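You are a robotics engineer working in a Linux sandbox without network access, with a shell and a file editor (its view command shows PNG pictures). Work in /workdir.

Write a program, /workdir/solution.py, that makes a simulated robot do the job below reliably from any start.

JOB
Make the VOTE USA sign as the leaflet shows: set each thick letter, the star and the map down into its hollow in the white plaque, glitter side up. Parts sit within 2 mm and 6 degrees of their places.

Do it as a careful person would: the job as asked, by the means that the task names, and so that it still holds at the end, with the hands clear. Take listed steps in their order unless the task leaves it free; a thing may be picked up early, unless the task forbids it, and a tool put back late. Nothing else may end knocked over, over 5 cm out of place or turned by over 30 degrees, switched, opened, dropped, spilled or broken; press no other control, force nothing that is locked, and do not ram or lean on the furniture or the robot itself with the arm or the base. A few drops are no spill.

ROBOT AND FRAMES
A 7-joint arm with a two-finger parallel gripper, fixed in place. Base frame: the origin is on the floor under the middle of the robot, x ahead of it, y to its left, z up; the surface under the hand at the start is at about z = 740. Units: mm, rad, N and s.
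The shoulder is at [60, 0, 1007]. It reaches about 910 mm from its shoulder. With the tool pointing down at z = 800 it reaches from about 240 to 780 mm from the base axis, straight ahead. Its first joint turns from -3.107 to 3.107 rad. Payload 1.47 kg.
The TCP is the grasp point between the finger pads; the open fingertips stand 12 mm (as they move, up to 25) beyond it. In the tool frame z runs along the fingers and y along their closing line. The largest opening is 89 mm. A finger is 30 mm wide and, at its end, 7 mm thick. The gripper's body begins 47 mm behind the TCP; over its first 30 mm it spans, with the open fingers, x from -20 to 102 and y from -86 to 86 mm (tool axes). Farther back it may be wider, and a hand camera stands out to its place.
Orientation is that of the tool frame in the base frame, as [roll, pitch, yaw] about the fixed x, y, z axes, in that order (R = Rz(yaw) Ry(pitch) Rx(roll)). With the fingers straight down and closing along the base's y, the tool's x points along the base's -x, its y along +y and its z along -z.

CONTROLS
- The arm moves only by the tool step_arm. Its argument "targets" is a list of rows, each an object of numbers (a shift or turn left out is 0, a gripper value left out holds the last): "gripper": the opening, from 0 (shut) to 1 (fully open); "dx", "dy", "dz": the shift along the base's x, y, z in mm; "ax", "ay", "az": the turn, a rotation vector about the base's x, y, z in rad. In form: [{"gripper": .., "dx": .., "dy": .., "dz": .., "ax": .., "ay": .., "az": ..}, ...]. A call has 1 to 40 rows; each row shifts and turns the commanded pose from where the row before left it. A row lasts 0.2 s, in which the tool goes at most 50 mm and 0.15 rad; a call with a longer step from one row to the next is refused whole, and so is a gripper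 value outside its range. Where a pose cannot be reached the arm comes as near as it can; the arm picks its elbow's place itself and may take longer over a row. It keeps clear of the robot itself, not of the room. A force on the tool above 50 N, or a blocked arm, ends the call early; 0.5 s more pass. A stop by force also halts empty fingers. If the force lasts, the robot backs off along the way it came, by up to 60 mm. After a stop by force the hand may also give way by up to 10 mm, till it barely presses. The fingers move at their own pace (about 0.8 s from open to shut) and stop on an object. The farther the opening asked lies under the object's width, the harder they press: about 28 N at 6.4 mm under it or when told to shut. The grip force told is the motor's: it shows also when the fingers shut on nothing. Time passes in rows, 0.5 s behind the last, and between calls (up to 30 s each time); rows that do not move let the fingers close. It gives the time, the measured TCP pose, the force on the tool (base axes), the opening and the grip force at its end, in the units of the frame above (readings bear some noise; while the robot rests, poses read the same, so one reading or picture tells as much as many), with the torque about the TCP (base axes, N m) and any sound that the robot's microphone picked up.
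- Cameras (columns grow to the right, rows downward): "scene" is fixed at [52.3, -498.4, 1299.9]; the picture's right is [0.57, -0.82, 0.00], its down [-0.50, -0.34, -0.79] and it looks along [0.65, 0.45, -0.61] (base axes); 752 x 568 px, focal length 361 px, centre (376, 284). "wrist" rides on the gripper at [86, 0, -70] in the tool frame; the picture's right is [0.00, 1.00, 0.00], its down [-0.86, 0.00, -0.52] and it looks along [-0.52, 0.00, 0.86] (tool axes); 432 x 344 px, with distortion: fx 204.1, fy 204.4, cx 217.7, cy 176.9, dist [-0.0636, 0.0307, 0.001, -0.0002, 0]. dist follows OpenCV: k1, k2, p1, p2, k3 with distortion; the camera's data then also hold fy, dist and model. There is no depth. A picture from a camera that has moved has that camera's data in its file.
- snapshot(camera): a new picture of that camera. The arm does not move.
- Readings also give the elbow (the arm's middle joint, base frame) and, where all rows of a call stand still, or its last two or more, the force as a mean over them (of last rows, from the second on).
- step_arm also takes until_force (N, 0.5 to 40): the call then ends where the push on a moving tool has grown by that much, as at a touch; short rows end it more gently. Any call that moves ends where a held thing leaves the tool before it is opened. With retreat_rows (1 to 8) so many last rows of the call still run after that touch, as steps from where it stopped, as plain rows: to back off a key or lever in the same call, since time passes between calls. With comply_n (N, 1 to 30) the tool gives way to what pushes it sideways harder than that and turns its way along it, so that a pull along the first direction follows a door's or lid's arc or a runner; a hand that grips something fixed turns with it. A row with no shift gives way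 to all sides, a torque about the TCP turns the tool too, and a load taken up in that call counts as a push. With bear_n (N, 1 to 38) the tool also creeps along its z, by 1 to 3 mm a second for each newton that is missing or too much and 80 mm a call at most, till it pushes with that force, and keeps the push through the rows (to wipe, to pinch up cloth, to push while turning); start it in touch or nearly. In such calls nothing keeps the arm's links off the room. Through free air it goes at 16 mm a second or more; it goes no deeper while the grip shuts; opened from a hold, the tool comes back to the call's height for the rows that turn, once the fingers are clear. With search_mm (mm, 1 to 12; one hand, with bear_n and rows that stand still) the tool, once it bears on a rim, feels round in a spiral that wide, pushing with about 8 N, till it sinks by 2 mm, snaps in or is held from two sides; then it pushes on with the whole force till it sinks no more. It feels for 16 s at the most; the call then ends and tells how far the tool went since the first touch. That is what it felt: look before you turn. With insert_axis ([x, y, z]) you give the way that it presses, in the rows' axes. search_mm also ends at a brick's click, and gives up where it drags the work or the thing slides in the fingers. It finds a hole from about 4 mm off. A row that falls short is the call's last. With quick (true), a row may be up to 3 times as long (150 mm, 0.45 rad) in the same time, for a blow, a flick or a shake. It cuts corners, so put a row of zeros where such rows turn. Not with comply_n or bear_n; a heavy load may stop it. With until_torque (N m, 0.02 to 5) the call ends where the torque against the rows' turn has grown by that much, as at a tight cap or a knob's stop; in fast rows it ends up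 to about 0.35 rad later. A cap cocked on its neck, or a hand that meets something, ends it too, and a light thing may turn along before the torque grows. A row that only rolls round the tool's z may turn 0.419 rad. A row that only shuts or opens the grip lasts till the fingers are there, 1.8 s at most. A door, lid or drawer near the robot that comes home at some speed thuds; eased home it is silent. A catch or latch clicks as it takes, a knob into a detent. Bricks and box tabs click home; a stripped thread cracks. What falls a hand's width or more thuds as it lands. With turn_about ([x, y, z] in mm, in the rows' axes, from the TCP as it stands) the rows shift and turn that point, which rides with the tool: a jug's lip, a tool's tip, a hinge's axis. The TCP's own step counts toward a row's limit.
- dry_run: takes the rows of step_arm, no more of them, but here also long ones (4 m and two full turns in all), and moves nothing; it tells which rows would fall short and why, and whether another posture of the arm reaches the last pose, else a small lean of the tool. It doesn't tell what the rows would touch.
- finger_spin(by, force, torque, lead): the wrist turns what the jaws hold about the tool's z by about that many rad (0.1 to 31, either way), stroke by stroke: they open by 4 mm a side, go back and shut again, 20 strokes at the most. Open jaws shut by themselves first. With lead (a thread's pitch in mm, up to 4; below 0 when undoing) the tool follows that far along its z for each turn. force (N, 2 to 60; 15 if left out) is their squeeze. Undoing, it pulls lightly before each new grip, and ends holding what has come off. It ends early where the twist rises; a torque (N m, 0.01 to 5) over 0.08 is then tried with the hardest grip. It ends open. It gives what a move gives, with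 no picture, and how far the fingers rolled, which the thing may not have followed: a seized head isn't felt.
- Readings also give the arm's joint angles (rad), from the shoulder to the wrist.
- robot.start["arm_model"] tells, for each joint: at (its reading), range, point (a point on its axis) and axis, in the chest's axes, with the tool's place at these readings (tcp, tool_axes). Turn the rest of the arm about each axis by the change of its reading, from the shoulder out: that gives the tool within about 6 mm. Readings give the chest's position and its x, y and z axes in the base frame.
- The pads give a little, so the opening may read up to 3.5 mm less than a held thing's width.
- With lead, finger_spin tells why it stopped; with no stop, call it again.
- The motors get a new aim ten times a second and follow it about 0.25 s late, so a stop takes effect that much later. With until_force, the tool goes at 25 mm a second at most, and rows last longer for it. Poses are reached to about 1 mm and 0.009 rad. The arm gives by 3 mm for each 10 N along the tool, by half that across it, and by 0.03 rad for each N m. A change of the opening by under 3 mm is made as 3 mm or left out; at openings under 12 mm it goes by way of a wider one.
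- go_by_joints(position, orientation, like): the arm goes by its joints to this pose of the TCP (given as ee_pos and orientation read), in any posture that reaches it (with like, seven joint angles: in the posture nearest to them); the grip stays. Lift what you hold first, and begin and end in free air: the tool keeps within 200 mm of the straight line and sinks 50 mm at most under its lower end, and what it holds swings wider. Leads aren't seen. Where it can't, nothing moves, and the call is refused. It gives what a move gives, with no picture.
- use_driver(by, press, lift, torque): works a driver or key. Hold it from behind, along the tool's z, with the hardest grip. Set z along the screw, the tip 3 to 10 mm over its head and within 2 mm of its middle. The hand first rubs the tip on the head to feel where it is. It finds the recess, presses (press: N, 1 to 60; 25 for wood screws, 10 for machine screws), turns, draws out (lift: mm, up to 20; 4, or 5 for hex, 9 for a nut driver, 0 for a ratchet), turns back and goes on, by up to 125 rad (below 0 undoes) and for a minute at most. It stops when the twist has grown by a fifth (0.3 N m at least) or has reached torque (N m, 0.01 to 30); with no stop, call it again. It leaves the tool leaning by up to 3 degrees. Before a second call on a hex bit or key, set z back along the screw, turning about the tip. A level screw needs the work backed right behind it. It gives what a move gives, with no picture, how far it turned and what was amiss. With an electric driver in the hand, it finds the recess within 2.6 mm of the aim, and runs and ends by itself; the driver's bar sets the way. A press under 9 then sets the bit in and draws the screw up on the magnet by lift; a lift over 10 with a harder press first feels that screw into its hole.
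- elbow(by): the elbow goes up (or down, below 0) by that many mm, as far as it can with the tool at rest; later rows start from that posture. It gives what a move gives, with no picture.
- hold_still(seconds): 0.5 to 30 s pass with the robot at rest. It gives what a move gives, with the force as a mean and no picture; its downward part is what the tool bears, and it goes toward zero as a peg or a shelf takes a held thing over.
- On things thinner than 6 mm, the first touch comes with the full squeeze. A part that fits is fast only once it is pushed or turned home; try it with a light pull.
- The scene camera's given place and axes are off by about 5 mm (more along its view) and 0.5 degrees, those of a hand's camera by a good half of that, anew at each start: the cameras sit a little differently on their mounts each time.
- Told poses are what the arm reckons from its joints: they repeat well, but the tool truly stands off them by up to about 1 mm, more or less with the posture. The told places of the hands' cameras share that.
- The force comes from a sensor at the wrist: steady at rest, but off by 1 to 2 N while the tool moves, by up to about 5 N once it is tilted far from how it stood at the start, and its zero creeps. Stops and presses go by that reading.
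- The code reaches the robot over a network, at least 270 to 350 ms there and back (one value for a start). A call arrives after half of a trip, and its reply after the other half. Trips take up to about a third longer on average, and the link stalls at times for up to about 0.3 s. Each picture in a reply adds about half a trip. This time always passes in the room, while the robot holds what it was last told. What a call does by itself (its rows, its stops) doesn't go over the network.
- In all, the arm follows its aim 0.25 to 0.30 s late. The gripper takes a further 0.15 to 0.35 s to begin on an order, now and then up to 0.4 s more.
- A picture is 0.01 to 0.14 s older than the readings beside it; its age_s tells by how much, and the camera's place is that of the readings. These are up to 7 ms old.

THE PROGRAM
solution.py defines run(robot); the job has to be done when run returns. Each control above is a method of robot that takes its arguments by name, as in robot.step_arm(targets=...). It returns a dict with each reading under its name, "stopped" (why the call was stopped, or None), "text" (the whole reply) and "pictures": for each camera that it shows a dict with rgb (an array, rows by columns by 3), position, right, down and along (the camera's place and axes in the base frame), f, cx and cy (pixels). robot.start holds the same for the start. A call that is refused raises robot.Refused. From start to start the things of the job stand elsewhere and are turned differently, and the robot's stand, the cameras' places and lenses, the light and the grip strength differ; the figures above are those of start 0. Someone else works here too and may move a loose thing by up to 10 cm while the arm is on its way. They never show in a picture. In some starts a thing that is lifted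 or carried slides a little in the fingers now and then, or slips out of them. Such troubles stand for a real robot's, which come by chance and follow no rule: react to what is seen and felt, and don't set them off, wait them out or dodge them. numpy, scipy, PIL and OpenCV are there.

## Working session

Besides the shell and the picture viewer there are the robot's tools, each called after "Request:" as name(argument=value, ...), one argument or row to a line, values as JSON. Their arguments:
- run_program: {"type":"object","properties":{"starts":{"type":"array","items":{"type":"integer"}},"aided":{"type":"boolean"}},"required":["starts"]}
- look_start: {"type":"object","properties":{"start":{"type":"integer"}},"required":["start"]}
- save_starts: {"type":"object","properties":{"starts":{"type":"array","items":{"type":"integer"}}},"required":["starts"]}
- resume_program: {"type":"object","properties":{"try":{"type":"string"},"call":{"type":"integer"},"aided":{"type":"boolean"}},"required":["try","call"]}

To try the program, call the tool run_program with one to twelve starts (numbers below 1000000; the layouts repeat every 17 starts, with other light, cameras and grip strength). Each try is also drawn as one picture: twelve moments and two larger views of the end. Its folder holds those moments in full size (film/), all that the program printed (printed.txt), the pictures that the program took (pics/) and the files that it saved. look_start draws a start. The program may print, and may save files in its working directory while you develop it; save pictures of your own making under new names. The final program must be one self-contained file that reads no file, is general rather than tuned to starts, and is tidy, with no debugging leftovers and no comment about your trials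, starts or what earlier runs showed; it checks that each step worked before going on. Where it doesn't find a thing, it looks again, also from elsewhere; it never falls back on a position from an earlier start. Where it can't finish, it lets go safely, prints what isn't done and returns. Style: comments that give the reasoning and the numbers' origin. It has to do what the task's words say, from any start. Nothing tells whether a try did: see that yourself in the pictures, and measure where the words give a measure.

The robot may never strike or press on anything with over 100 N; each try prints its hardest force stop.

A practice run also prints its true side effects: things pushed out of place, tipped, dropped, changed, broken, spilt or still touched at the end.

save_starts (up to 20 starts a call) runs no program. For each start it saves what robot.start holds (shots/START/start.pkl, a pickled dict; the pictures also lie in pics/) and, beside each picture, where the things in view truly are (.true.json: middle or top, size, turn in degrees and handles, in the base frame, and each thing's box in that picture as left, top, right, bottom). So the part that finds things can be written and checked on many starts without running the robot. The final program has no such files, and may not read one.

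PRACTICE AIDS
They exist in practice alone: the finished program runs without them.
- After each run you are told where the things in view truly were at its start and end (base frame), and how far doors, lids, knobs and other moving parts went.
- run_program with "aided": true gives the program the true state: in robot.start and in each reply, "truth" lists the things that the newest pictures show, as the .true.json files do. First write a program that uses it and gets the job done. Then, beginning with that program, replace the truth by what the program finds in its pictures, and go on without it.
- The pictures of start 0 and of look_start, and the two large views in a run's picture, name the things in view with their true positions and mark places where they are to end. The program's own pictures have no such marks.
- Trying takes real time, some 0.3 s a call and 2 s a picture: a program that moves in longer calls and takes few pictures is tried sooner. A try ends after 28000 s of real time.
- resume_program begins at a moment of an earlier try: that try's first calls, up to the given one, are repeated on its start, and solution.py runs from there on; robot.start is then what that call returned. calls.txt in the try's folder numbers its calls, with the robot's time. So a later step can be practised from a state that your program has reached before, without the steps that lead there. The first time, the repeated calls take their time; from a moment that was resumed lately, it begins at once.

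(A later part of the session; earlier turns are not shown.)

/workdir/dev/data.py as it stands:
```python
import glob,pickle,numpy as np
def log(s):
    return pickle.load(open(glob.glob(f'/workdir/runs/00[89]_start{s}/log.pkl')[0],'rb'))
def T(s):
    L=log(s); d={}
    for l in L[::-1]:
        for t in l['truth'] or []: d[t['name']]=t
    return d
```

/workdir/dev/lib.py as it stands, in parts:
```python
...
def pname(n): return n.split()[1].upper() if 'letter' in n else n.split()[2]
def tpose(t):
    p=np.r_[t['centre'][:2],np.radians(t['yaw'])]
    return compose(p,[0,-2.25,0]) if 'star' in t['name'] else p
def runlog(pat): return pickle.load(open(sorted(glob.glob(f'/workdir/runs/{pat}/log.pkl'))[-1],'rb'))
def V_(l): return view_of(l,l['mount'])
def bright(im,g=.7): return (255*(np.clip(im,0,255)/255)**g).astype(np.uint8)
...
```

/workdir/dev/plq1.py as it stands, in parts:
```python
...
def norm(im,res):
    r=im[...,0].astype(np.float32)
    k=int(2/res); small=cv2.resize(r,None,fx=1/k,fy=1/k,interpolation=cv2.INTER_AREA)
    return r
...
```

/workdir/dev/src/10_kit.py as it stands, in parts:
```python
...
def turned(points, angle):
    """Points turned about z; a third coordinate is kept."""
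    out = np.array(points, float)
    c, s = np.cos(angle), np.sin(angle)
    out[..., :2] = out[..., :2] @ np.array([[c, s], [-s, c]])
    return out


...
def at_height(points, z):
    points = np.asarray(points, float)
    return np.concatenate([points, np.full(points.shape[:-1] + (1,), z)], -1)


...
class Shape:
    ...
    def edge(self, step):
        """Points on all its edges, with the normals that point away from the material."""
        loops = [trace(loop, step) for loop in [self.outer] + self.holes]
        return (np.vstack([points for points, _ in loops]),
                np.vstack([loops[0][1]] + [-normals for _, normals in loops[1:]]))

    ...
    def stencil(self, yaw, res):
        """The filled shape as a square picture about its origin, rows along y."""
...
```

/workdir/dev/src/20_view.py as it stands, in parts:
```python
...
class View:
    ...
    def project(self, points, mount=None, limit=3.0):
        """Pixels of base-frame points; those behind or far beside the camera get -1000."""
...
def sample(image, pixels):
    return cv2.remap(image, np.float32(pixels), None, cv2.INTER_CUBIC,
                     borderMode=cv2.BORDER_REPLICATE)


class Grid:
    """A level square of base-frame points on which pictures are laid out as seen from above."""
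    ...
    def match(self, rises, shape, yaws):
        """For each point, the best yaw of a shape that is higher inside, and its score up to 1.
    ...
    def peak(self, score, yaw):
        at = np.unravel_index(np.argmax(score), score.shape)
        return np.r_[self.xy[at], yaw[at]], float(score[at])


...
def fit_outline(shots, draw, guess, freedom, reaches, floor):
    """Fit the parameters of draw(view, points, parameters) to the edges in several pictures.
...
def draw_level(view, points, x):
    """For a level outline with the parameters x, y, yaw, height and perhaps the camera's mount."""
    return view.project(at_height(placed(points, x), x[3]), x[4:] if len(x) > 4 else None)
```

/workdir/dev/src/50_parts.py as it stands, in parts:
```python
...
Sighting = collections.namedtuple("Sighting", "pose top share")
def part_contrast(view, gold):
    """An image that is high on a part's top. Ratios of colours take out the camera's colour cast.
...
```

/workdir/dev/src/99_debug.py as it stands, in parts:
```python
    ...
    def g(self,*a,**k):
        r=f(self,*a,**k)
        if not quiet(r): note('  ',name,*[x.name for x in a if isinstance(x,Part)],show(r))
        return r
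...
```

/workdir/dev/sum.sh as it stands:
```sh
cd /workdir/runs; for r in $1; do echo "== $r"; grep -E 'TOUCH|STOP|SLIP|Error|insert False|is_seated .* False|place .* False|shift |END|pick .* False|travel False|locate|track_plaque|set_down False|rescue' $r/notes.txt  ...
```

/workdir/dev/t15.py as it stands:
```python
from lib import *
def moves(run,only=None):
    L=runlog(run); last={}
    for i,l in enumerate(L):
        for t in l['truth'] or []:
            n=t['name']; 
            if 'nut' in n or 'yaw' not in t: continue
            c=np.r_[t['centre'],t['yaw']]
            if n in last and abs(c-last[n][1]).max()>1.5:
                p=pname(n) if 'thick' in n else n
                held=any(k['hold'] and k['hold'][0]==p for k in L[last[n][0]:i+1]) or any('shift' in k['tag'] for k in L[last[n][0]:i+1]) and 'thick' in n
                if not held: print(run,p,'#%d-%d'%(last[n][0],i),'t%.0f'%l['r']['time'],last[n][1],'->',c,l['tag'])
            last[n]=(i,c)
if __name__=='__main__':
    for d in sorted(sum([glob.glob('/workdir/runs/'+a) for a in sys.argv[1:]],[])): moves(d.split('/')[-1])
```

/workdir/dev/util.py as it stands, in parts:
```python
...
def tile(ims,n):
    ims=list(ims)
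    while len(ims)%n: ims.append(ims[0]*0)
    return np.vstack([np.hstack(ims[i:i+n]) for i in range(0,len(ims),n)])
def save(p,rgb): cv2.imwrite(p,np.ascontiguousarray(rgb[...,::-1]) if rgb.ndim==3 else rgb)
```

Request:
run_program(
  starts=[25,28,31,34],
  aided=true,
)

```text
start 25: the program ran to its end; ended at 682 s after 373 calls; force stops 0; side effects: none; picture: runs/019_start25/film.png
truly, at the start (base frame, mm): sign plaque middle [302.0, 364.0, 749.0], turned 141.0 degrees; thick v letter middle [649.0, 25.0, 748.0], turned 74.0 degrees; thick o letter middle [515.0, 171.0, 748.0], turned -22.0 degrees; thick t letter middle [722.0, 91.0, 748.0], turned 131.0 degrees; thick e letter middle [580.0, -37.0, 748.0], turned -41.0 degrees; thick u letter middle [653.0, 157.0, 748.0], turned 20.0 degrees; thick s letter middle [481.0, 29.0, 748.0], turned -109.0 degrees; thick a letter middle [272.0, 184.0, 748.0], turned -163.0 degrees; thick red star middle [402.0, 189.0, 748.0], turned 82.0 degrees; thick glitter map inlay middle [568.0, 72.0, 748.0], turned -138.0 degrees
truly, at the end (base frame, mm): sign plaque middle [238.0, 380.0, 749.0], turned 131.0 degrees; thick v letter middle [277.0, 284.0, 760.0], turned 132.0 degrees; thick o letter middle [244.0, 323.0, 760.0], turned -151.0 degrees; thick t letter middle [304.0, 360.0, 776.0], turned 119.0 degrees; thick e letter middle [272.0, 339.0, 772.0], turned -147.0 degrees; thick u letter middle [344.0, 346.0, 766.0], turned 137.0 degrees; thick s letter middle [297.0, 360.0, 760.0], turned 131.0 degrees; thick a letter middle [225.0, 434.0, 766.0], turned -80.0 degrees; thick red star middle [150.0, 430.0, 766.0], turned 106.0 degrees; thick glitter map inlay middle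 [205.0, 477.0, 766.0], turned -19.0 degrees; sign leaflet middle [551.0, 411.0, 873.0], turned -45.0 degrees; thumb nut middle [101.0, 450.0, 746.0], turned -49.0 degrees; clamp frame middle [151.0, 563.0, 757.0], turned -44.0 degrees; frame rest middle [152.0, 562.0, 746.0], turned -45.0 degrees

start 28: the program ran to its end; ended at 706 s after 414 calls; force stops 0; side effects: none; picture: runs/019_start28/film.png
truly, at the start (base frame, mm): sign plaque middle [478.0, 234.0, 749.0], turned -42.0 degrees; thick v letter middle [594.0, 72.0, 748.0], turned 90.0 degrees; thick o letter middle [513.0, -37.0, 748.0], turned -18.0 degrees; thick t letter middle [345.0, 160.0, 748.0], turned -91.0 degrees; thick e letter middle [715.0, -41.0, 748.0], turned -116.0 degrees; thick u letter middle [463.0, 31.0, 748.0], turned -30.0 degrees; thick s letter middle [659.0, 113.0, 748.0], turned -174.0 degrees; thick a letter middle [418.0, 99.0, 748.0], turned 39.0 degrees; thick red star middle [783.0, 101.0, 748.0], turned 9.0 degrees; thick glitter map inlay middle [598.0, -82.0, 748.0], turned 116.0 degrees; sign leaflet middle [603.0, 382.0, 873.0], turned -44.0 degrees; thumb nut middle [141.0, 411.0, 746.0], turned -45.0 degrees
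truly, at the end (base frame, mm): sign plaque middle [478.0, 234.0, 749.0], turned -42.0 degrees; thick v letter middle [426.0, 324.0, 760.0], turned -42.0 degrees; thick o letter middle [495.0, 254.0, 766.0], turned 144.0 degrees; thick t letter middle [568.0, 199.0, 766.0], turned 84.0 degrees; thick u letter middle [386.0, 274.0, 760.0], turned -42.0 degrees; thick s letter middle [417.0, 246.0, 760.0], turned -42.0 degrees; thick a letter middle [404.0, 310.0, 774.0], turned -60.0 degrees; thick red star middle [452.0, 273.0, 768.0], turned -27.0 degrees; thick glitter map inlay middle [526.0, 137.0, 766.0], turned 97.0 degrees; sign leaflet middle [603.0, 382.0, 873.0], turned -44.0 degrees

start 31: the program ran to its end; ended at 756 s after 447 calls; force stops 0; side effects: none; picture: runs/019_start31/film.png
truly, at the start (base frame, mm): sign plaque middle [421.0, -9.0, 749.0], turned -93.0 degrees; thick v letter middle [337.0, -350.0, 748.0], turned -55.0 degrees; thick o letter middle [361.0, -227.0, 748.0], turned -86.0 degrees; thick t letter middle [446.0, -281.0, 748.0], turned 133.0 degrees; thick e letter middle [577.0, -365.0, 748.0], turned 154.0 degrees; thick u letter middle [453.0, -185.0, 748.0], turned 122.0 degrees; thick s letter middle [322.0, -426.0, 748.0], turned -28.0 degrees; thick a letter middle [294.0, -192.0, 748.0], turned -107.0 degrees; thick red star middle [489.0, -383.0, 748.0], turned -45.0 degrees; thick glitter map inlay middle [290.0, -88.0, 748.0], turned 11.0 degrees; sign leaflet middle [644.0, -103.0, 873.0], turned -92.0 degrees; thumb nut middle [340.0, 291.0, 746.0], turned -90.0 degrees; clamp frame middle [455.0, 340.0, 757.0], turned -88.0 degrees; frame rest middle [455.0, 340.0, 746.0],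 turned -90.0 degrees
truly, at the end (base frame, mm): sign plaque middle [421.0, -9.0, 749.0], turned -93.0 degrees; thick v letter middle [444.0, 1.0, 766.0], turned 87.0 degrees; thick o letter middle [456.0, 36.0, 760.0], turned -150.0 degrees; thick t letter middle [422.0, -100.0, 766.0], turned -158.0 degrees; thick e letter middle [451.0, -55.0, 760.0], turned -93.0 degrees; thick u letter middle [394.0, 88.0, 760.0], turned -93.0 degrees; thick s letter middle [389.0, -110.0, 766.0], turned 16.0 degrees; thick a letter middle [399.0, -45.0, 766.0], turned 110.0 degrees; thick red star middle [411.0, 40.0, 766.0], turned 159.0 degrees; thick glitter map inlay middle [452.0, 99.0, 770.0], turned 141.0 degrees; sign leaflet middle [644.0, -103.0, 873.0], turned -92.0 degrees

start 34: the program ran to its end; ended at 611 s after 368 calls; force stops 0; side effects: none; picture: runs/019_start34/film.png
truly, at the start (base frame, mm): sign plaque middle [398.0, 310.0, 749.0], turned -52.0 degrees; thick v letter middle [659.0, -3.0, 748.0], turned -31.0 degrees; thick o letter middle [530.0, 152.0, 748.0], turned 130.0 degrees; thick t letter middle [590.0, 191.0, 748.0], turned 27.0 degrees; thick e letter middle [551.0, -65.0, 748.0], turned -162.0 degrees; thick u letter middle [783.0, 148.0, 748.0], turned -157.0 degrees; thick s letter middle [668.0, 120.0, 748.0], turned -48.0 degrees; thick a letter middle [376.0, 149.0, 748.0], turned 105.0 degrees; thick red star middle [443.0, 60.0, 748.0], turned 103.0 degrees; thick glitter map inlay middle [566.0, 54.0, 748.0], turned -50.0 degrees; sign leaflet middle [602.0, 382.0, 873.0], turned -45.0 degrees
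truly, at the end (base frame, mm): sign plaque middle [398.0, 310.0, 749.0], turned -52.0 degrees; thick v letter middle [364.0, 407.0, 760.0], turned -52.0 degrees; thick o letter middle [422.0, 323.0, 766.0], turned 70.0 degrees; thick t letter middle [377.0, 373.0, 766.0], turned 10.0 degrees; thick e letter middle [349.0, 317.0, 776.0], turned -151.0 degrees; thick u letter middle [430.0, 202.0, 766.0], turned -115.0 degrees; thick s letter middle [340.0, 332.0, 760.0], turned -53.0 degrees; thick a letter middle [370.0, 293.0, 760.0], turned -52.0 degrees; thick red star middle [409.0, 277.0, 766.0], turned 145.0 degrees; thick glitter map inlay middle [469.0, 259.0, 766.0], turned 23.0 degrees; sign leaflet middle [602.0, 382.0, 873.0], turned -45.0 degrees; thumb nut middle [105.0, 446.0, 746.0], turned -45.0 degrees; clamp frame middle [152.0, 562.0, 757.0], turned -43.0 degrees; frame rest middle [152.0, 562.0, 746.0], turned -45.0 degrees
```

```bash
cd /workdir/dev; cat > drops.py <<'E'
from lib import *
def cases(pat):
    for d in sorted(glob.glob('/workdir/runs/'+pat)):
        L=runlog(d.split('/')[-1]); g={}
        for l in L:
            if 'drop' in l: g.setdefault(l['drop'][0],[]).append(l)
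        for n,ls in g.items():
            t=[t for l in ls for t in l['truth'] if 'thick' in t['name'] and pname(t['name'])==n]
            yield d[-2:],n,ls,t[0] if t else None
if __name__=='__main__':
    ims=[]
    for s,n,ls,t in cases('019*'):
        print(s,n,len(ls),t and (t['centre'],t['yaw'],t['tilt']),end=' | ')
        v=V_(ls[len(ls)//2]); g=Grid(t['centre'],50,.5,t['centre'][2]+8)
        ims.append(bright(sample(v.rgb,v.project(g.points))[::-1]))
    save('a.png',tile(ims,6))
E
python3 drops.py; sh sum.sh '019*' | grep -v TOUCH | cut -c1-250 | head -30; python3 t15.py 019_start25 | cut -c1-150 | head
```

```text
25 star 3 ([204.0, 398.0, 766.0], 116.0, 0) | 25 map 3 ([248.0, 456.0, 766.0], -11.0, 0) | 25 A 3 ([277.0, 416.0, 766.0], -76.0, 13) | 25 E 3 ([359.0, 295.0, 776.0], 120.0, 0) | 25 T 3 ([304.0, 360.0, 776.0], 119.0, 0) | 25 U 3 ([344.0, 346.0, 766.0], 137.0, 0) | 28 star 3 ([445.0, 260.0, 773.0], -5.0, 20) | 28 map 3 ([526.0, 137.0, 766.0], 97.0, 0) | 28 A 3 ([404.0, 310.0, 774.0], -60.0, 26) | 28 O 3 ([495.0, 254.0, 766.0], 144.0, 0) | 28 T 3 ([568.0, 199.0, 766.0], 84.0, 0) | 31 star 3 ([411.0, 40.0, 766.0], 159.0, 0) | 31 map 3 ([452.0, 99.0, 770.0], 141.0, 11) | 31 V 3 ([444.0, 1.0, 766.0], 87.0, 0) | 31 S 3 ([389.0, -110.0, 766.0], 16.0, 0) | 31 T 3 ([422.0, -100.0, 766.0], -158.0, 0) | 31 A 3 ([399.0, -45.0, 766.0], 110.0, 0) | 34 star 3 ([409.0, 277.0, 766.0], 145.0, 0) | 34 map 3 ([469.0, 259.0, 766.0], 23.0, 0) | 34 E 3 ([349.0, 317.0, 776.0], -151.0, 0) | 34 U 3 ([430.0, 202.0, 766.0], -115.0, 0) | 34 T 3 ([377.0, 373.0, 766.0], 10.0, 0) | 34 O 3 ([422.0, 323.0, 766.0], 70.0, 0) | == 019_start25
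O(0.09 -0.37 z6 n2) O(0.54 -0.35 z6 n2) O(-0.90 -0.13 z0 n3) S(-0.21 -0.22 z0 n3) V(-0.35 -0.53 z-0 n4) 
     681 END OSV 758.13 cpu 25.91
== 019_start28
U(0.02 0.24 z-0 n2) V(-0.04 0.20 z6 n5) V(0.94 -0.15 z5 n2) V(-0.48 0.21 z6 n6) V(0.17 0.67 z6 n1) V(-0.52 -0.64 z6 n6) V(-0.58 0.69 z6 n1) V(0.12 -0.59 z6 n4) V(0.81 1.12 z6 n2) V(-1.22 -0.31 z6 n2) V(-0.08 1.26 z6 n6) V(-0.03 -0.95 z6 n3) V(-0.87 0
     706 END UVS 758.03 cpu 31.72
== 019_start31
[pick U False] U(-0.07 -0.50 z6 n2) U(-0.08 -0.18 z6 n2) U(0.61 -0.07 z6 n4) U(-0.65 -0.69 z5 n7) U(0.19 0.36 z6 n5) U(0.23 -0.04 z6 n4) U(-0.38 0.76 z6 n2) U(-1.15 -0.24 z0 n4) O(0.09 0.40 z0 n2) E(0.26 0.12 z6 n2) E(-0.28 -0.68 z-0 n2) 
     755 END UOE 757.73 cpu 27.94
== 019_start34
V(0.10 -0.20 z-0 n4) S(0.11 -0.07 z6 n2) S(0.35 0.33 z0 n1) A(-0.38 0.14 z0 n1) 
     610 END VSA 758.23 cpu 23.37
019_start25 star #39-40 t373 [402. 189. 748.  82.] -> [204. 398. 766. 116.] droprun/run/run
019_start25 map #45-46 t432 [ 568.   72.  748. -138.] -> [248. 456. 766. -11.] droprun/run/run
019_start25 A #51-52 t483 [ 272.  184.  748. -163.] -> [277. 416. 766. -76.] droprun/run/run
019_start25 E #57-58 t543 [580. -37. 748. -41.] -> [359. 295. 776. 120.] droprun/run/run
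019_start25 sign plaque #63-64 t607 [302. 364. 749. 141.] -> [238. 380. 749. 131.] droprun/run/run
019_start25 V #63-64 t607 [357. 278. 760. 140.] -> [277. 284. 760. 132.] droprun/run/run
019_start25 O #63-64 t607 [ 318.  310.  760. -151.] -> [ 244.  323.  760. -151.] droprun/run/run
019_start25 T #63-64 t607 [722.  91. 748. 131.] -> [304. 360. 776. 119.] droprun/run/run
019_start25 E #63-64 t607 [359. 295. 776. 120.] -> [ 272.  339.  772. -147.] droprun/run/run
019_start25 S #63-64 t607 [363. 356. 760. 140.] -> [297. 360. 760. 131.] droprun/run/run
```

View /workdir/dev/a.png

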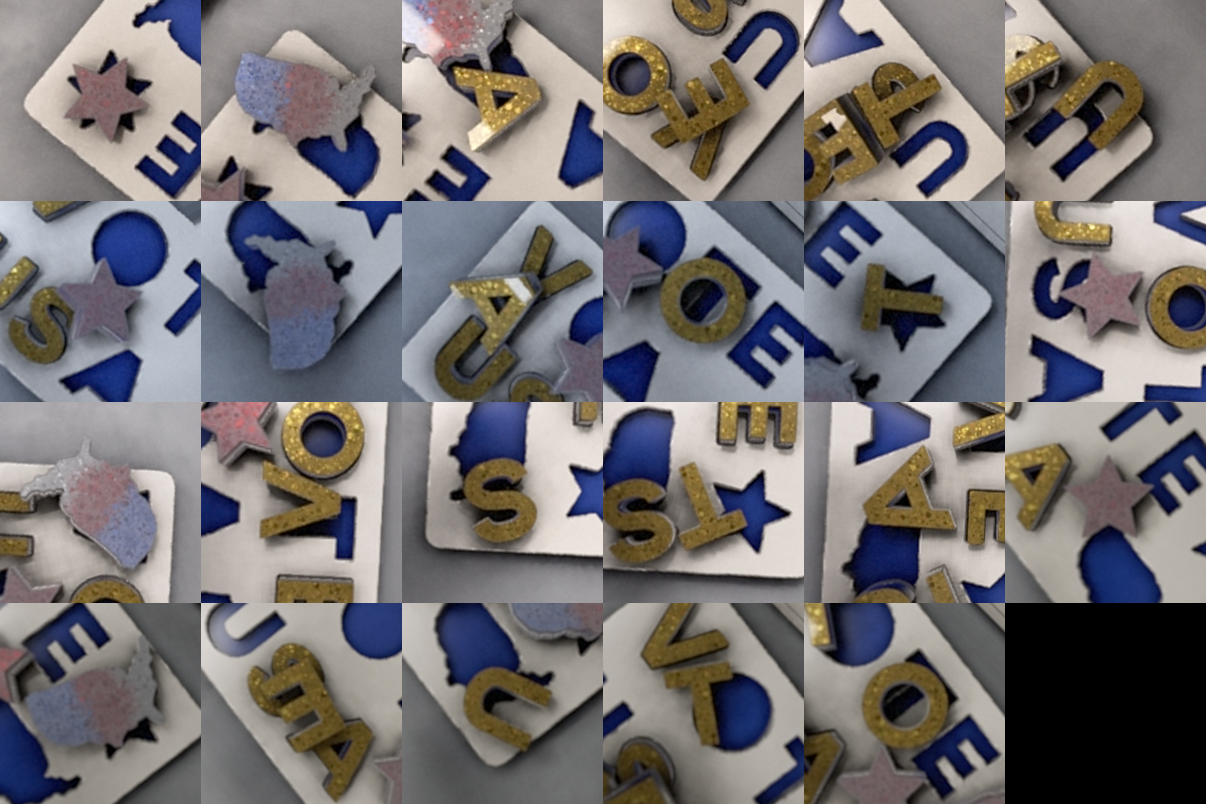

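```bash
cd /workdir/dev; cat > t19.py <<'E'
from drops import *
def tone(view):
    log=np.log(cv2.GaussianBlur(view.rgb,(0,0),0.6)+20)
    return log-WB*log.mean(-1,keepdims=True)
def face_tones(view,part,seen):
    return sample(tone(view),draw_level(view,part.core[::len(part.core)//40],np.r_[seen.pose,seen.top])[None])[0]
def likeness(view,tones):
    t=tone(view); d=np.linalg.norm(t[...,None,:]-tones,axis=-1)
    return np.float32(-np.log(np.min(d,-1)+EPS))
def draw_leaning(view,points,x):
    return view.project(Rotation.from_rotvec([x[4],x[5],0]).apply(at_height(turned(points,x[2]),0))+x[[0,1,3]])
def find_fallen(views,part,tones,centre,z):
    images=[likeness(v,tones) for v in views]; cands=[]
    for top in z+np.array([16,25,34,43]):
        grid=Grid(centre,130,1.5,top)
        rises=np.mean([grid.rises(v,im,FL)[0] for v,im in zip(views,images)],0)
        score,yaw=grid.match(rises,part,np.radians(np.arange(0,360/part.symmetry,6)))
        for _ in range(2):
            pose,s=grid.peak(score,yaw); cands.append((s,np.r_[pose,top,0,0])); score=score*(np.linalg.norm(grid.xy-pose[:2],axis=-1)>8)
    cands.sort(key=lambda c:-c[0]); points,normals=part.edge(1.0); shots=[(v,im,points,normals) for v,im in zip(views,images)]; out=[]
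    for s,g in cands[:5]:
        x,c=fit_outline(shots,draw_leaning,g,[10,10,0.001 if part.name=='O' else .3,5,.2,.2],(5,4,3,2,2),ST)
        out.append((c[:,1].sum()/max(c[:,0].sum(),len(points)),s,x))
    return sorted(out,key=lambda o:-o[0]),images
WB,EPS,FL,ST=[float(a) for a in sys.argv[1:5]]
ims=[]; Ls={}
for s,n,ls,t in cases('019*'):
    L=Ls.setdefault(s,None) or runlog('019_start'+s); Ls[s]=L; part=P[n]
    i=[i for i,l in enumerate(L) if 'drop' in l and l['drop'][0]==n][0]
    k=max(k for k in range(i) if 'locate' in L[k]['tag']); seen=Sighting(*L[k+1]['loose'][n])
    tones=face_tones(V_(L[k]),part,seen); t0=time.time()
    out,images=find_fallen([V_(l) for l in ls],part,tones,ls[0]['drop'][1]+[20,-20,0],740)
    tp=tpose(t); sh,sc,x=out[0]; per=2*np.pi/part.symmetry
    wrong=[o[0] for o in out if np.linalg.norm(o[2][:2]-tp[:2])>6 or abs((o[2][2]-tp[2]+per/2)%per-per/2)>.2]
    print(s,n.ljust(4),'share %.2f score %.2f'%(sh,sc),np.r_[x[:2]-tp[:2],np.degrees((x[2]-tp[2]+per/2)%per-per/2),x[3]-t['centre'][2]-8].round(1),'tilt %.0f/%d'%(np.degrees(np.hypot(*x[4:])),t['tilt']),'wrong %.2f'%max(wrong+[0]),'%.1fs'%(time.time()-t0))
    v=V_(ls[1]); g=Grid(t['centre'],50,.5,t['centre'][2]+8); ims.append(np.uint8(np.clip(sample(images[1],v.project(g.points))[::-1]*80,0,255)))
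save('a.png',tile(ims,6))
E
python3 t19.py 0.5 0.08 0.3 0.15
```

```text
25 star share 0.82 score 0.83 [  0.2   0.2   0.2 -10.3] tilt 6/0 wrong 0.41 0.9s
25 map  share 0.65 score 0.44 [-0.8  0.6 -0.1  2.7] tilt 1/0 wrong 0.39 1.0s
25 A    share 0.58 score 0.58 [-2.4  1.1  0.5  3.2] tilt 18/13 wrong 0.29 1.2s
25 E    share 0.68 score 0.84 [-0.4 -0.2 -0.4  1.4] tilt 6/0 wrong 0.42 1.0s
25 T    share 0.59 score 0.76 [-0.5 -0.4 -0.3 -1.8] tilt 1/0 wrong 0.48 1.1s
25 U    share 0.64 score 0.91 [-0.4  0.5 -0.1  1.9] tilt 9/0 wrong 0.42 1.0s
28 star share 0.65 score 0.76 [ 3.2  2.1  2.9 -7.2] tilt 18/20 wrong 0.22 0.7s
28 map  share 0.82 score 0.57 [-0.7  1.1  0.2 -1.7] tilt 0/0 wrong 0.20 1.0s
28 A    share 0.55 score 0.51 [ -3.1  -1.5  -1.1 -10.1] tilt 23/26 wrong 0.50 1.1s
28 O    share 0.87 score 0.96 [-0.2  0.3 -3.   1.6] tilt 6/0 wrong 0.48 0.7s
28 T    share 0.73 score 0.89 [-1.1  0.3 -0.6 -5.9] tilt 9/0 wrong 0.40 1.0s
31 star share 0.79 score 0.74 [-1.   0.3 -0.1 -8.4] tilt 6/0 wrong 0.24 0.7s
31 map  share 0.29 score 0.44 [-46.7 -54.2 -36.2 -10.4] tilt 9/11 wrong 0.29 0.9s
31 V    share 0.71 score 0.88 [ 0.4 -0.1 -0.1 -1.8] tilt 17/0 wrong 0.39 1.0s
31 S    share 0.69 score 0.91 [-0.3  0.7  0.6 -2.3] tilt 12/0 wrong 0.47 0.8s
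31 T    share 0.80 score 0.88 [-1.1 -0.   0.1  0.2] tilt 11/0 wrong 0.33 1.0s
31 A    share 0.75 score 0.81 [-0.9  0.4  0.8 -0.6] tilt 3/0 wrong 0.36 1.0s
34 star share 0.84 score 0.83 [ 0.4 -0.6 -0.4 -9. ] tilt 4/0 wrong 0.28 0.8s
34 map  share 0.68 score 0.75 [-0.1 -0.4 -0.1  1.4] tilt 2/0 wrong 0.28 1.0s
34 E    share 0.50 score 0.71 [ 0.8 -0.9 -1.6  5.2] tilt 13/0 wrong 0.37 1.0s
34 U    share 0.75 score 0.89 [ 0.  -0.3  0.5  3. ] tilt 12/0 wrong 0.50 1.0s
34 T    share 0.81 score 0.89 [ 0.7 -1.5 -0.8 -6.7] tilt 20/0 wrong 0.51 1.0s
34 O    share 0.66 score 0.94 [-0.  -0.6 -4.   2.6] tilt 8/0 wrong 0.26 0.7s
```

View /workdir/dev/a.png

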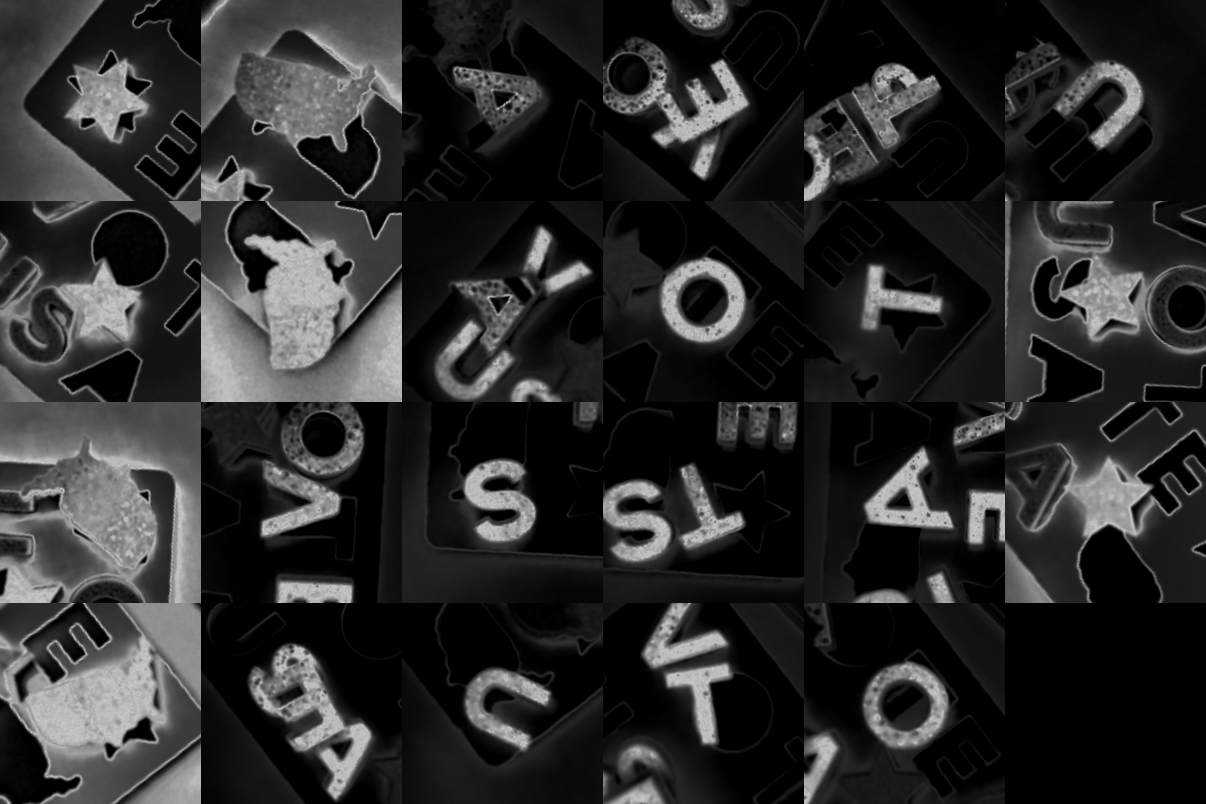

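```bash
cd /workdir/dev; cat > t20.py <<'E'
from drops import *
def tone(view,WB=.5):
    log=np.log(cv2.GaussianBlur(view.rgb,(0,0),0.6)+20)
    return log-WB*log.mean(-1,keepdims=True)
def face_tones(view,part,seen):
    return sample(tone(view),draw_level(view,part.core[::len(part.core)//40],np.r_[seen.pose,seen.top])[None])[0]
def likeness(view,tones):
    t=tone(view); d=np.linalg.norm(t[...,None,:]-tones,axis=-1)
    return np.float32(-np.log(np.min(d,-1)+.08))
def F(a,k): return cv2.filter2D(np.float32(a),-1,np.float32(k),borderType=cv2.BORDER_CONSTANT)
def maps(view,part,tones,centre,top):
    grid=Grid(centre,130,1.5,top); out=[]
    def src(r): return -np.float32(np.gradient(r[...,0],axis=1)+np.gradient(r[...,1],axis=0))
    lk=likeness(view,tones)
    s1=src(grid.rises(view,lk,.3)[0]); s2=src(grid.rises(view,part_contrast(view,part.gold),.1)[0])
    votes=np.mean([(grid.rises(view,np.log(view.rgb[...,c]+20),.15)[0]@[1,1j])**2 for c in range(3)],0)
    lg=np.log(view.rgb+20); blue=np.clip((sample(lg[...,2]-lg[...,0],view.project(grid.points))-.5)/.3,0,1)
    n=len(part.edge(1.5)[0]); yaws=np.radians(np.arange(0,360/part.symmetry,6))
    for yaw in yaws:
        st=part.stencil(yaw,1.5); gy,gx=np.gradient(st); g=gx+1j*gy; k=g*g/(abs(g)+1e-6)/abs(g).sum()
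        core=cv2.erode(st,np.ones((3,3))); core/=core.sum()
        out.append([F(s1,st/n),F(s2,st/n),F(votes.real,k.real)+F(votes.imag,k.imag),F(abs(votes),core),F(blue,core)])
    return grid,yaws,np.array(out)
W=np.array([[1,0,0,0,0],[0,1,0,0,0],[0,0,1,0,-1],[0,0,1,-.5,-1],[0,0,1,-1,-1],[.5,0,1,-.5,0],[0,.5,1,-.5,-1]])
Ls={}
for s,n,ls,t in cases('019*'):
    L=Ls.setdefault(s,None) or runlog('019_start'+s); Ls[s]=L; part=P[n]
    i=[i for i,l in enumerate(L) if 'drop' in l and l['drop'][0]==n][0]
    k=max(k for k in range(i) if 'locate' in L[k]['tag']); seen=Sighting(*L[k+1]['loose'][n])
    tones=face_tones(V_(L[k]),part,seen); tp=tpose(t); per=2*np.pi/part.symmetry; tr=np.zeros(len(W)); wr=np.zeros(len(W))
    for top in (756,765,774,783):
        grid,yaws,m=maps(V_(ls[1]),part,tones,ls[0]['drop'][1]+[20,-20,0],top)
        good=(np.linalg.norm(grid.xy-tp[:2],axis=-1)<7)[None]&(abs((yaws-tp[2]+per/2)%per-per/2)<.25)[:,None,None]
        for j,w in enumerate(W):
            sc=np.einsum('ycij,c->yij',m,np.float32(w)); tr[j]=max(tr[j],sc[good].max()); wr[j]=max(wr[j],sc[~good].max())
    print(s,n.ljust(4),' | '.join('%3.0f %3.0f'%(100*a,100*(a-b)) for a,b in zip(tr,wr)))
E
python3 t20.py
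```

```text
25 star  83  39 |  48  -2 |  46  17 |  40  22 |  33  20 |  80  59 |  63  28
25 map   48  -7 |  33 -21 |  48  13 |  40  13 |  32  11 |  50   5 |  50   1
25 A     58   1 |  89  26 |  56  10 |  36  10 |  17  -5 |  60  17 |  80  36
25 E     85   9 |  87  16 |  36  -9 |  22  -1 |   8 -11 |  65   7 |  66  12
25 T     69   4 |  89  23 |  50  -9 |  36  -5 |  24  -8 |  65 -13 |  78   8
25 U     92  15 |  95  16 |  43  -9 |  28 -16 |  14 -24 |  74  29 |  76  -1
28 star  77  16 |  42  -7 |  30   0 |  26   7 |  23   5 |  62  22 |  46  11
28 map   82  31 |  70  20 |  56  28 |  48  30 |  41  30 |  89  57 |  83  46
28 A     57  -4 |  88  31 |  45   7 |  19 -11 |   0 -28 |  45  10 |  63  13
28 O     96  42 |  97  41 |  57  18 |  41  28 |  25  19 |  89  49 |  89  49
28 T     91  30 |  90  22 |  54  -5 |  38   1 |  23  -2 |  83  49 |  83  17
31 star  79  31 |  61  17 |  47  20 |  40  23 |  34  21 |  79  51 |  69  32
31 map   49  -4 |  41 -11 |  39   5 |  27   7 |  16   1 |  45   7 |  39   6
31 V     90  30 |  93  22 |  49   4 |  31   3 |  15  -9 |  76  32 |  76  17
31 S     94  13 |  94  20 |  59  15 |  42  20 |  25  16 |  89  27 |  89  31
31 T     90  31 |  91  26 |  45   5 |  30   1 |  16 -10 |  75  42 |  76  25
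31 A     90  11 |  89  10 |  57  16 |  41  18 |  26   8 |  86  25 |  86  24
34 star  80  25 |  54   6 |  43  14 |  39  18 |  35  16 |  76  18 |  66  25
34 map   76  23 |  31 -27 |  36   5 |  30  10 |  24  10 |  67  26 |  36  -6
34 E     69  10 |  84  17 |  45  -3 |  33   7 |  21  -3 |  64  22 |  75  21
34 U     93  13 |  94  17 |  52   7 |  37  12 |  21   6 |  81  20 |  82  26
34 T     91  20 |  91  23 |  47  -5 |  31 -11 |  17 -22 |  75  23 |  75  -0
34 O     95  52 |  97  39 |  59  25 |  42  29 |  25  15 |  89  65 |  90  61
```

```bash
cd /workdir/dev; cat > t21.py <<'E'
from drops import *
def imgs(view):
    lg=np.log(view.rgb+20); r,g,b=lg.transpose(2,0,1); w=np.percentile(g,97)
    sat=np.abs(b-r)+np.abs(r-g)
    return [ -abs(g-w+.45), np.minimum((w-g)*1,(g-w+1.0)), np.minimum(w-g+.0,(r-w+1.0)), np.minimum(2*(w-g),.5)-np.maximum(w-r-.6,0), np.minimum(w-g,.35)-np.maximum(w-r-.7,0)-np.maximum(g-b-.2,0)]
ims=[]
for s,n,ls,t in cases('019*'):
    part=P[n]
    if part.gold: continue
    tp=tpose(t); per=2*np.pi/part.symmetry; v=V_(ls[1]); res=[]
    for im in imgs(v):
        tr=wr=0
        for top in (756,765,774,783):
            grid=Grid(ls[0]['drop'][1]+[20,-20,0],130,1.5,top)
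            sc,yaw=grid.match(grid.rises(v,np.float32(im),.1)[0],part,np.radians(np.arange(0,360/part.symmetry,6)))
            good=(np.linalg.norm(grid.xy-tp[:2],axis=-1)<7)&(abs((yaw-tp[2]+per/2)%per-per/2)<.25)
            tr=max(tr,(sc*good).max()); wr=max(wr,sc[~good].max())
        res.append('%3.0f %3.0f'%(100*tr,100*(tr-wr)))
    g=Grid(t['centre'],50,.5,t['centre'][2]+8); ims.append(np.uint8(np.clip(sample(np.float32(im),v.project(g.points))[::-1]*250+128,0,255)))
    lg=np.log(v.rgb+20); w=np.percentile(lg[...,1],97)
    f=sample(lg,draw_level(v,part.core[::5],np.r_[tp,t['centre'][2]+8])[None])[0]-w
    print(s,n.ljust(4),' | '.join(res),np.percentile(f,[10,90],axis=0).T.round(2).tolist())
save('a.png',tile(ims,4))
E
python3 t21.py | cut -c1-200
```

```text
25 star  43  -2 |  47   2 |  65  22 |  62  19 |  66  17 [[-0.66, -0.52], [-0.96, -0.8], [-0.95, -0.79]]
25 map   49   6 |  57  12 |  63  16 |  54   9 |  56  11 [[-0.63, -0.45], [-0.82, -0.47], [-0.81, -0.24]]
28 star  36 -13 |  40 -12 |  50  -2 |  43  -2 |  51   9 [[-0.85, -0.75], [-0.95, -0.83], [-0.78, -0.66]]
28 map   71  21 |  72  22 |  73  19 |  72  19 |  74  21 [[-0.98, -0.75], [-0.96, -0.72], [-0.77, -0.46]]
31 star  39  -9 |  42  -6 |  55   7 |  57   8 |  60  13 [[-0.68, -0.57], [-0.94, -0.8], [-0.9, -0.76]]
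31 map   42  -0 |  47   1 |  52   3 |  48   1 |  46  -4 [[-0.61, -0.25], [-0.69, -0.29], [-0.63, -0.26]]
34 star  36  -9 |  41  -4 |  55  11 |  47   3 |  55  13 [[-0.7, -0.61], [-0.92, -0.81], [-0.91, -0.79]]
34 map   41  -9 |  45  -5 |  45  -4 |  40  -9 |  46  -2 [[-0.81, -0.62], [-0.9, -0.64], [-0.88, -0.51]]
```

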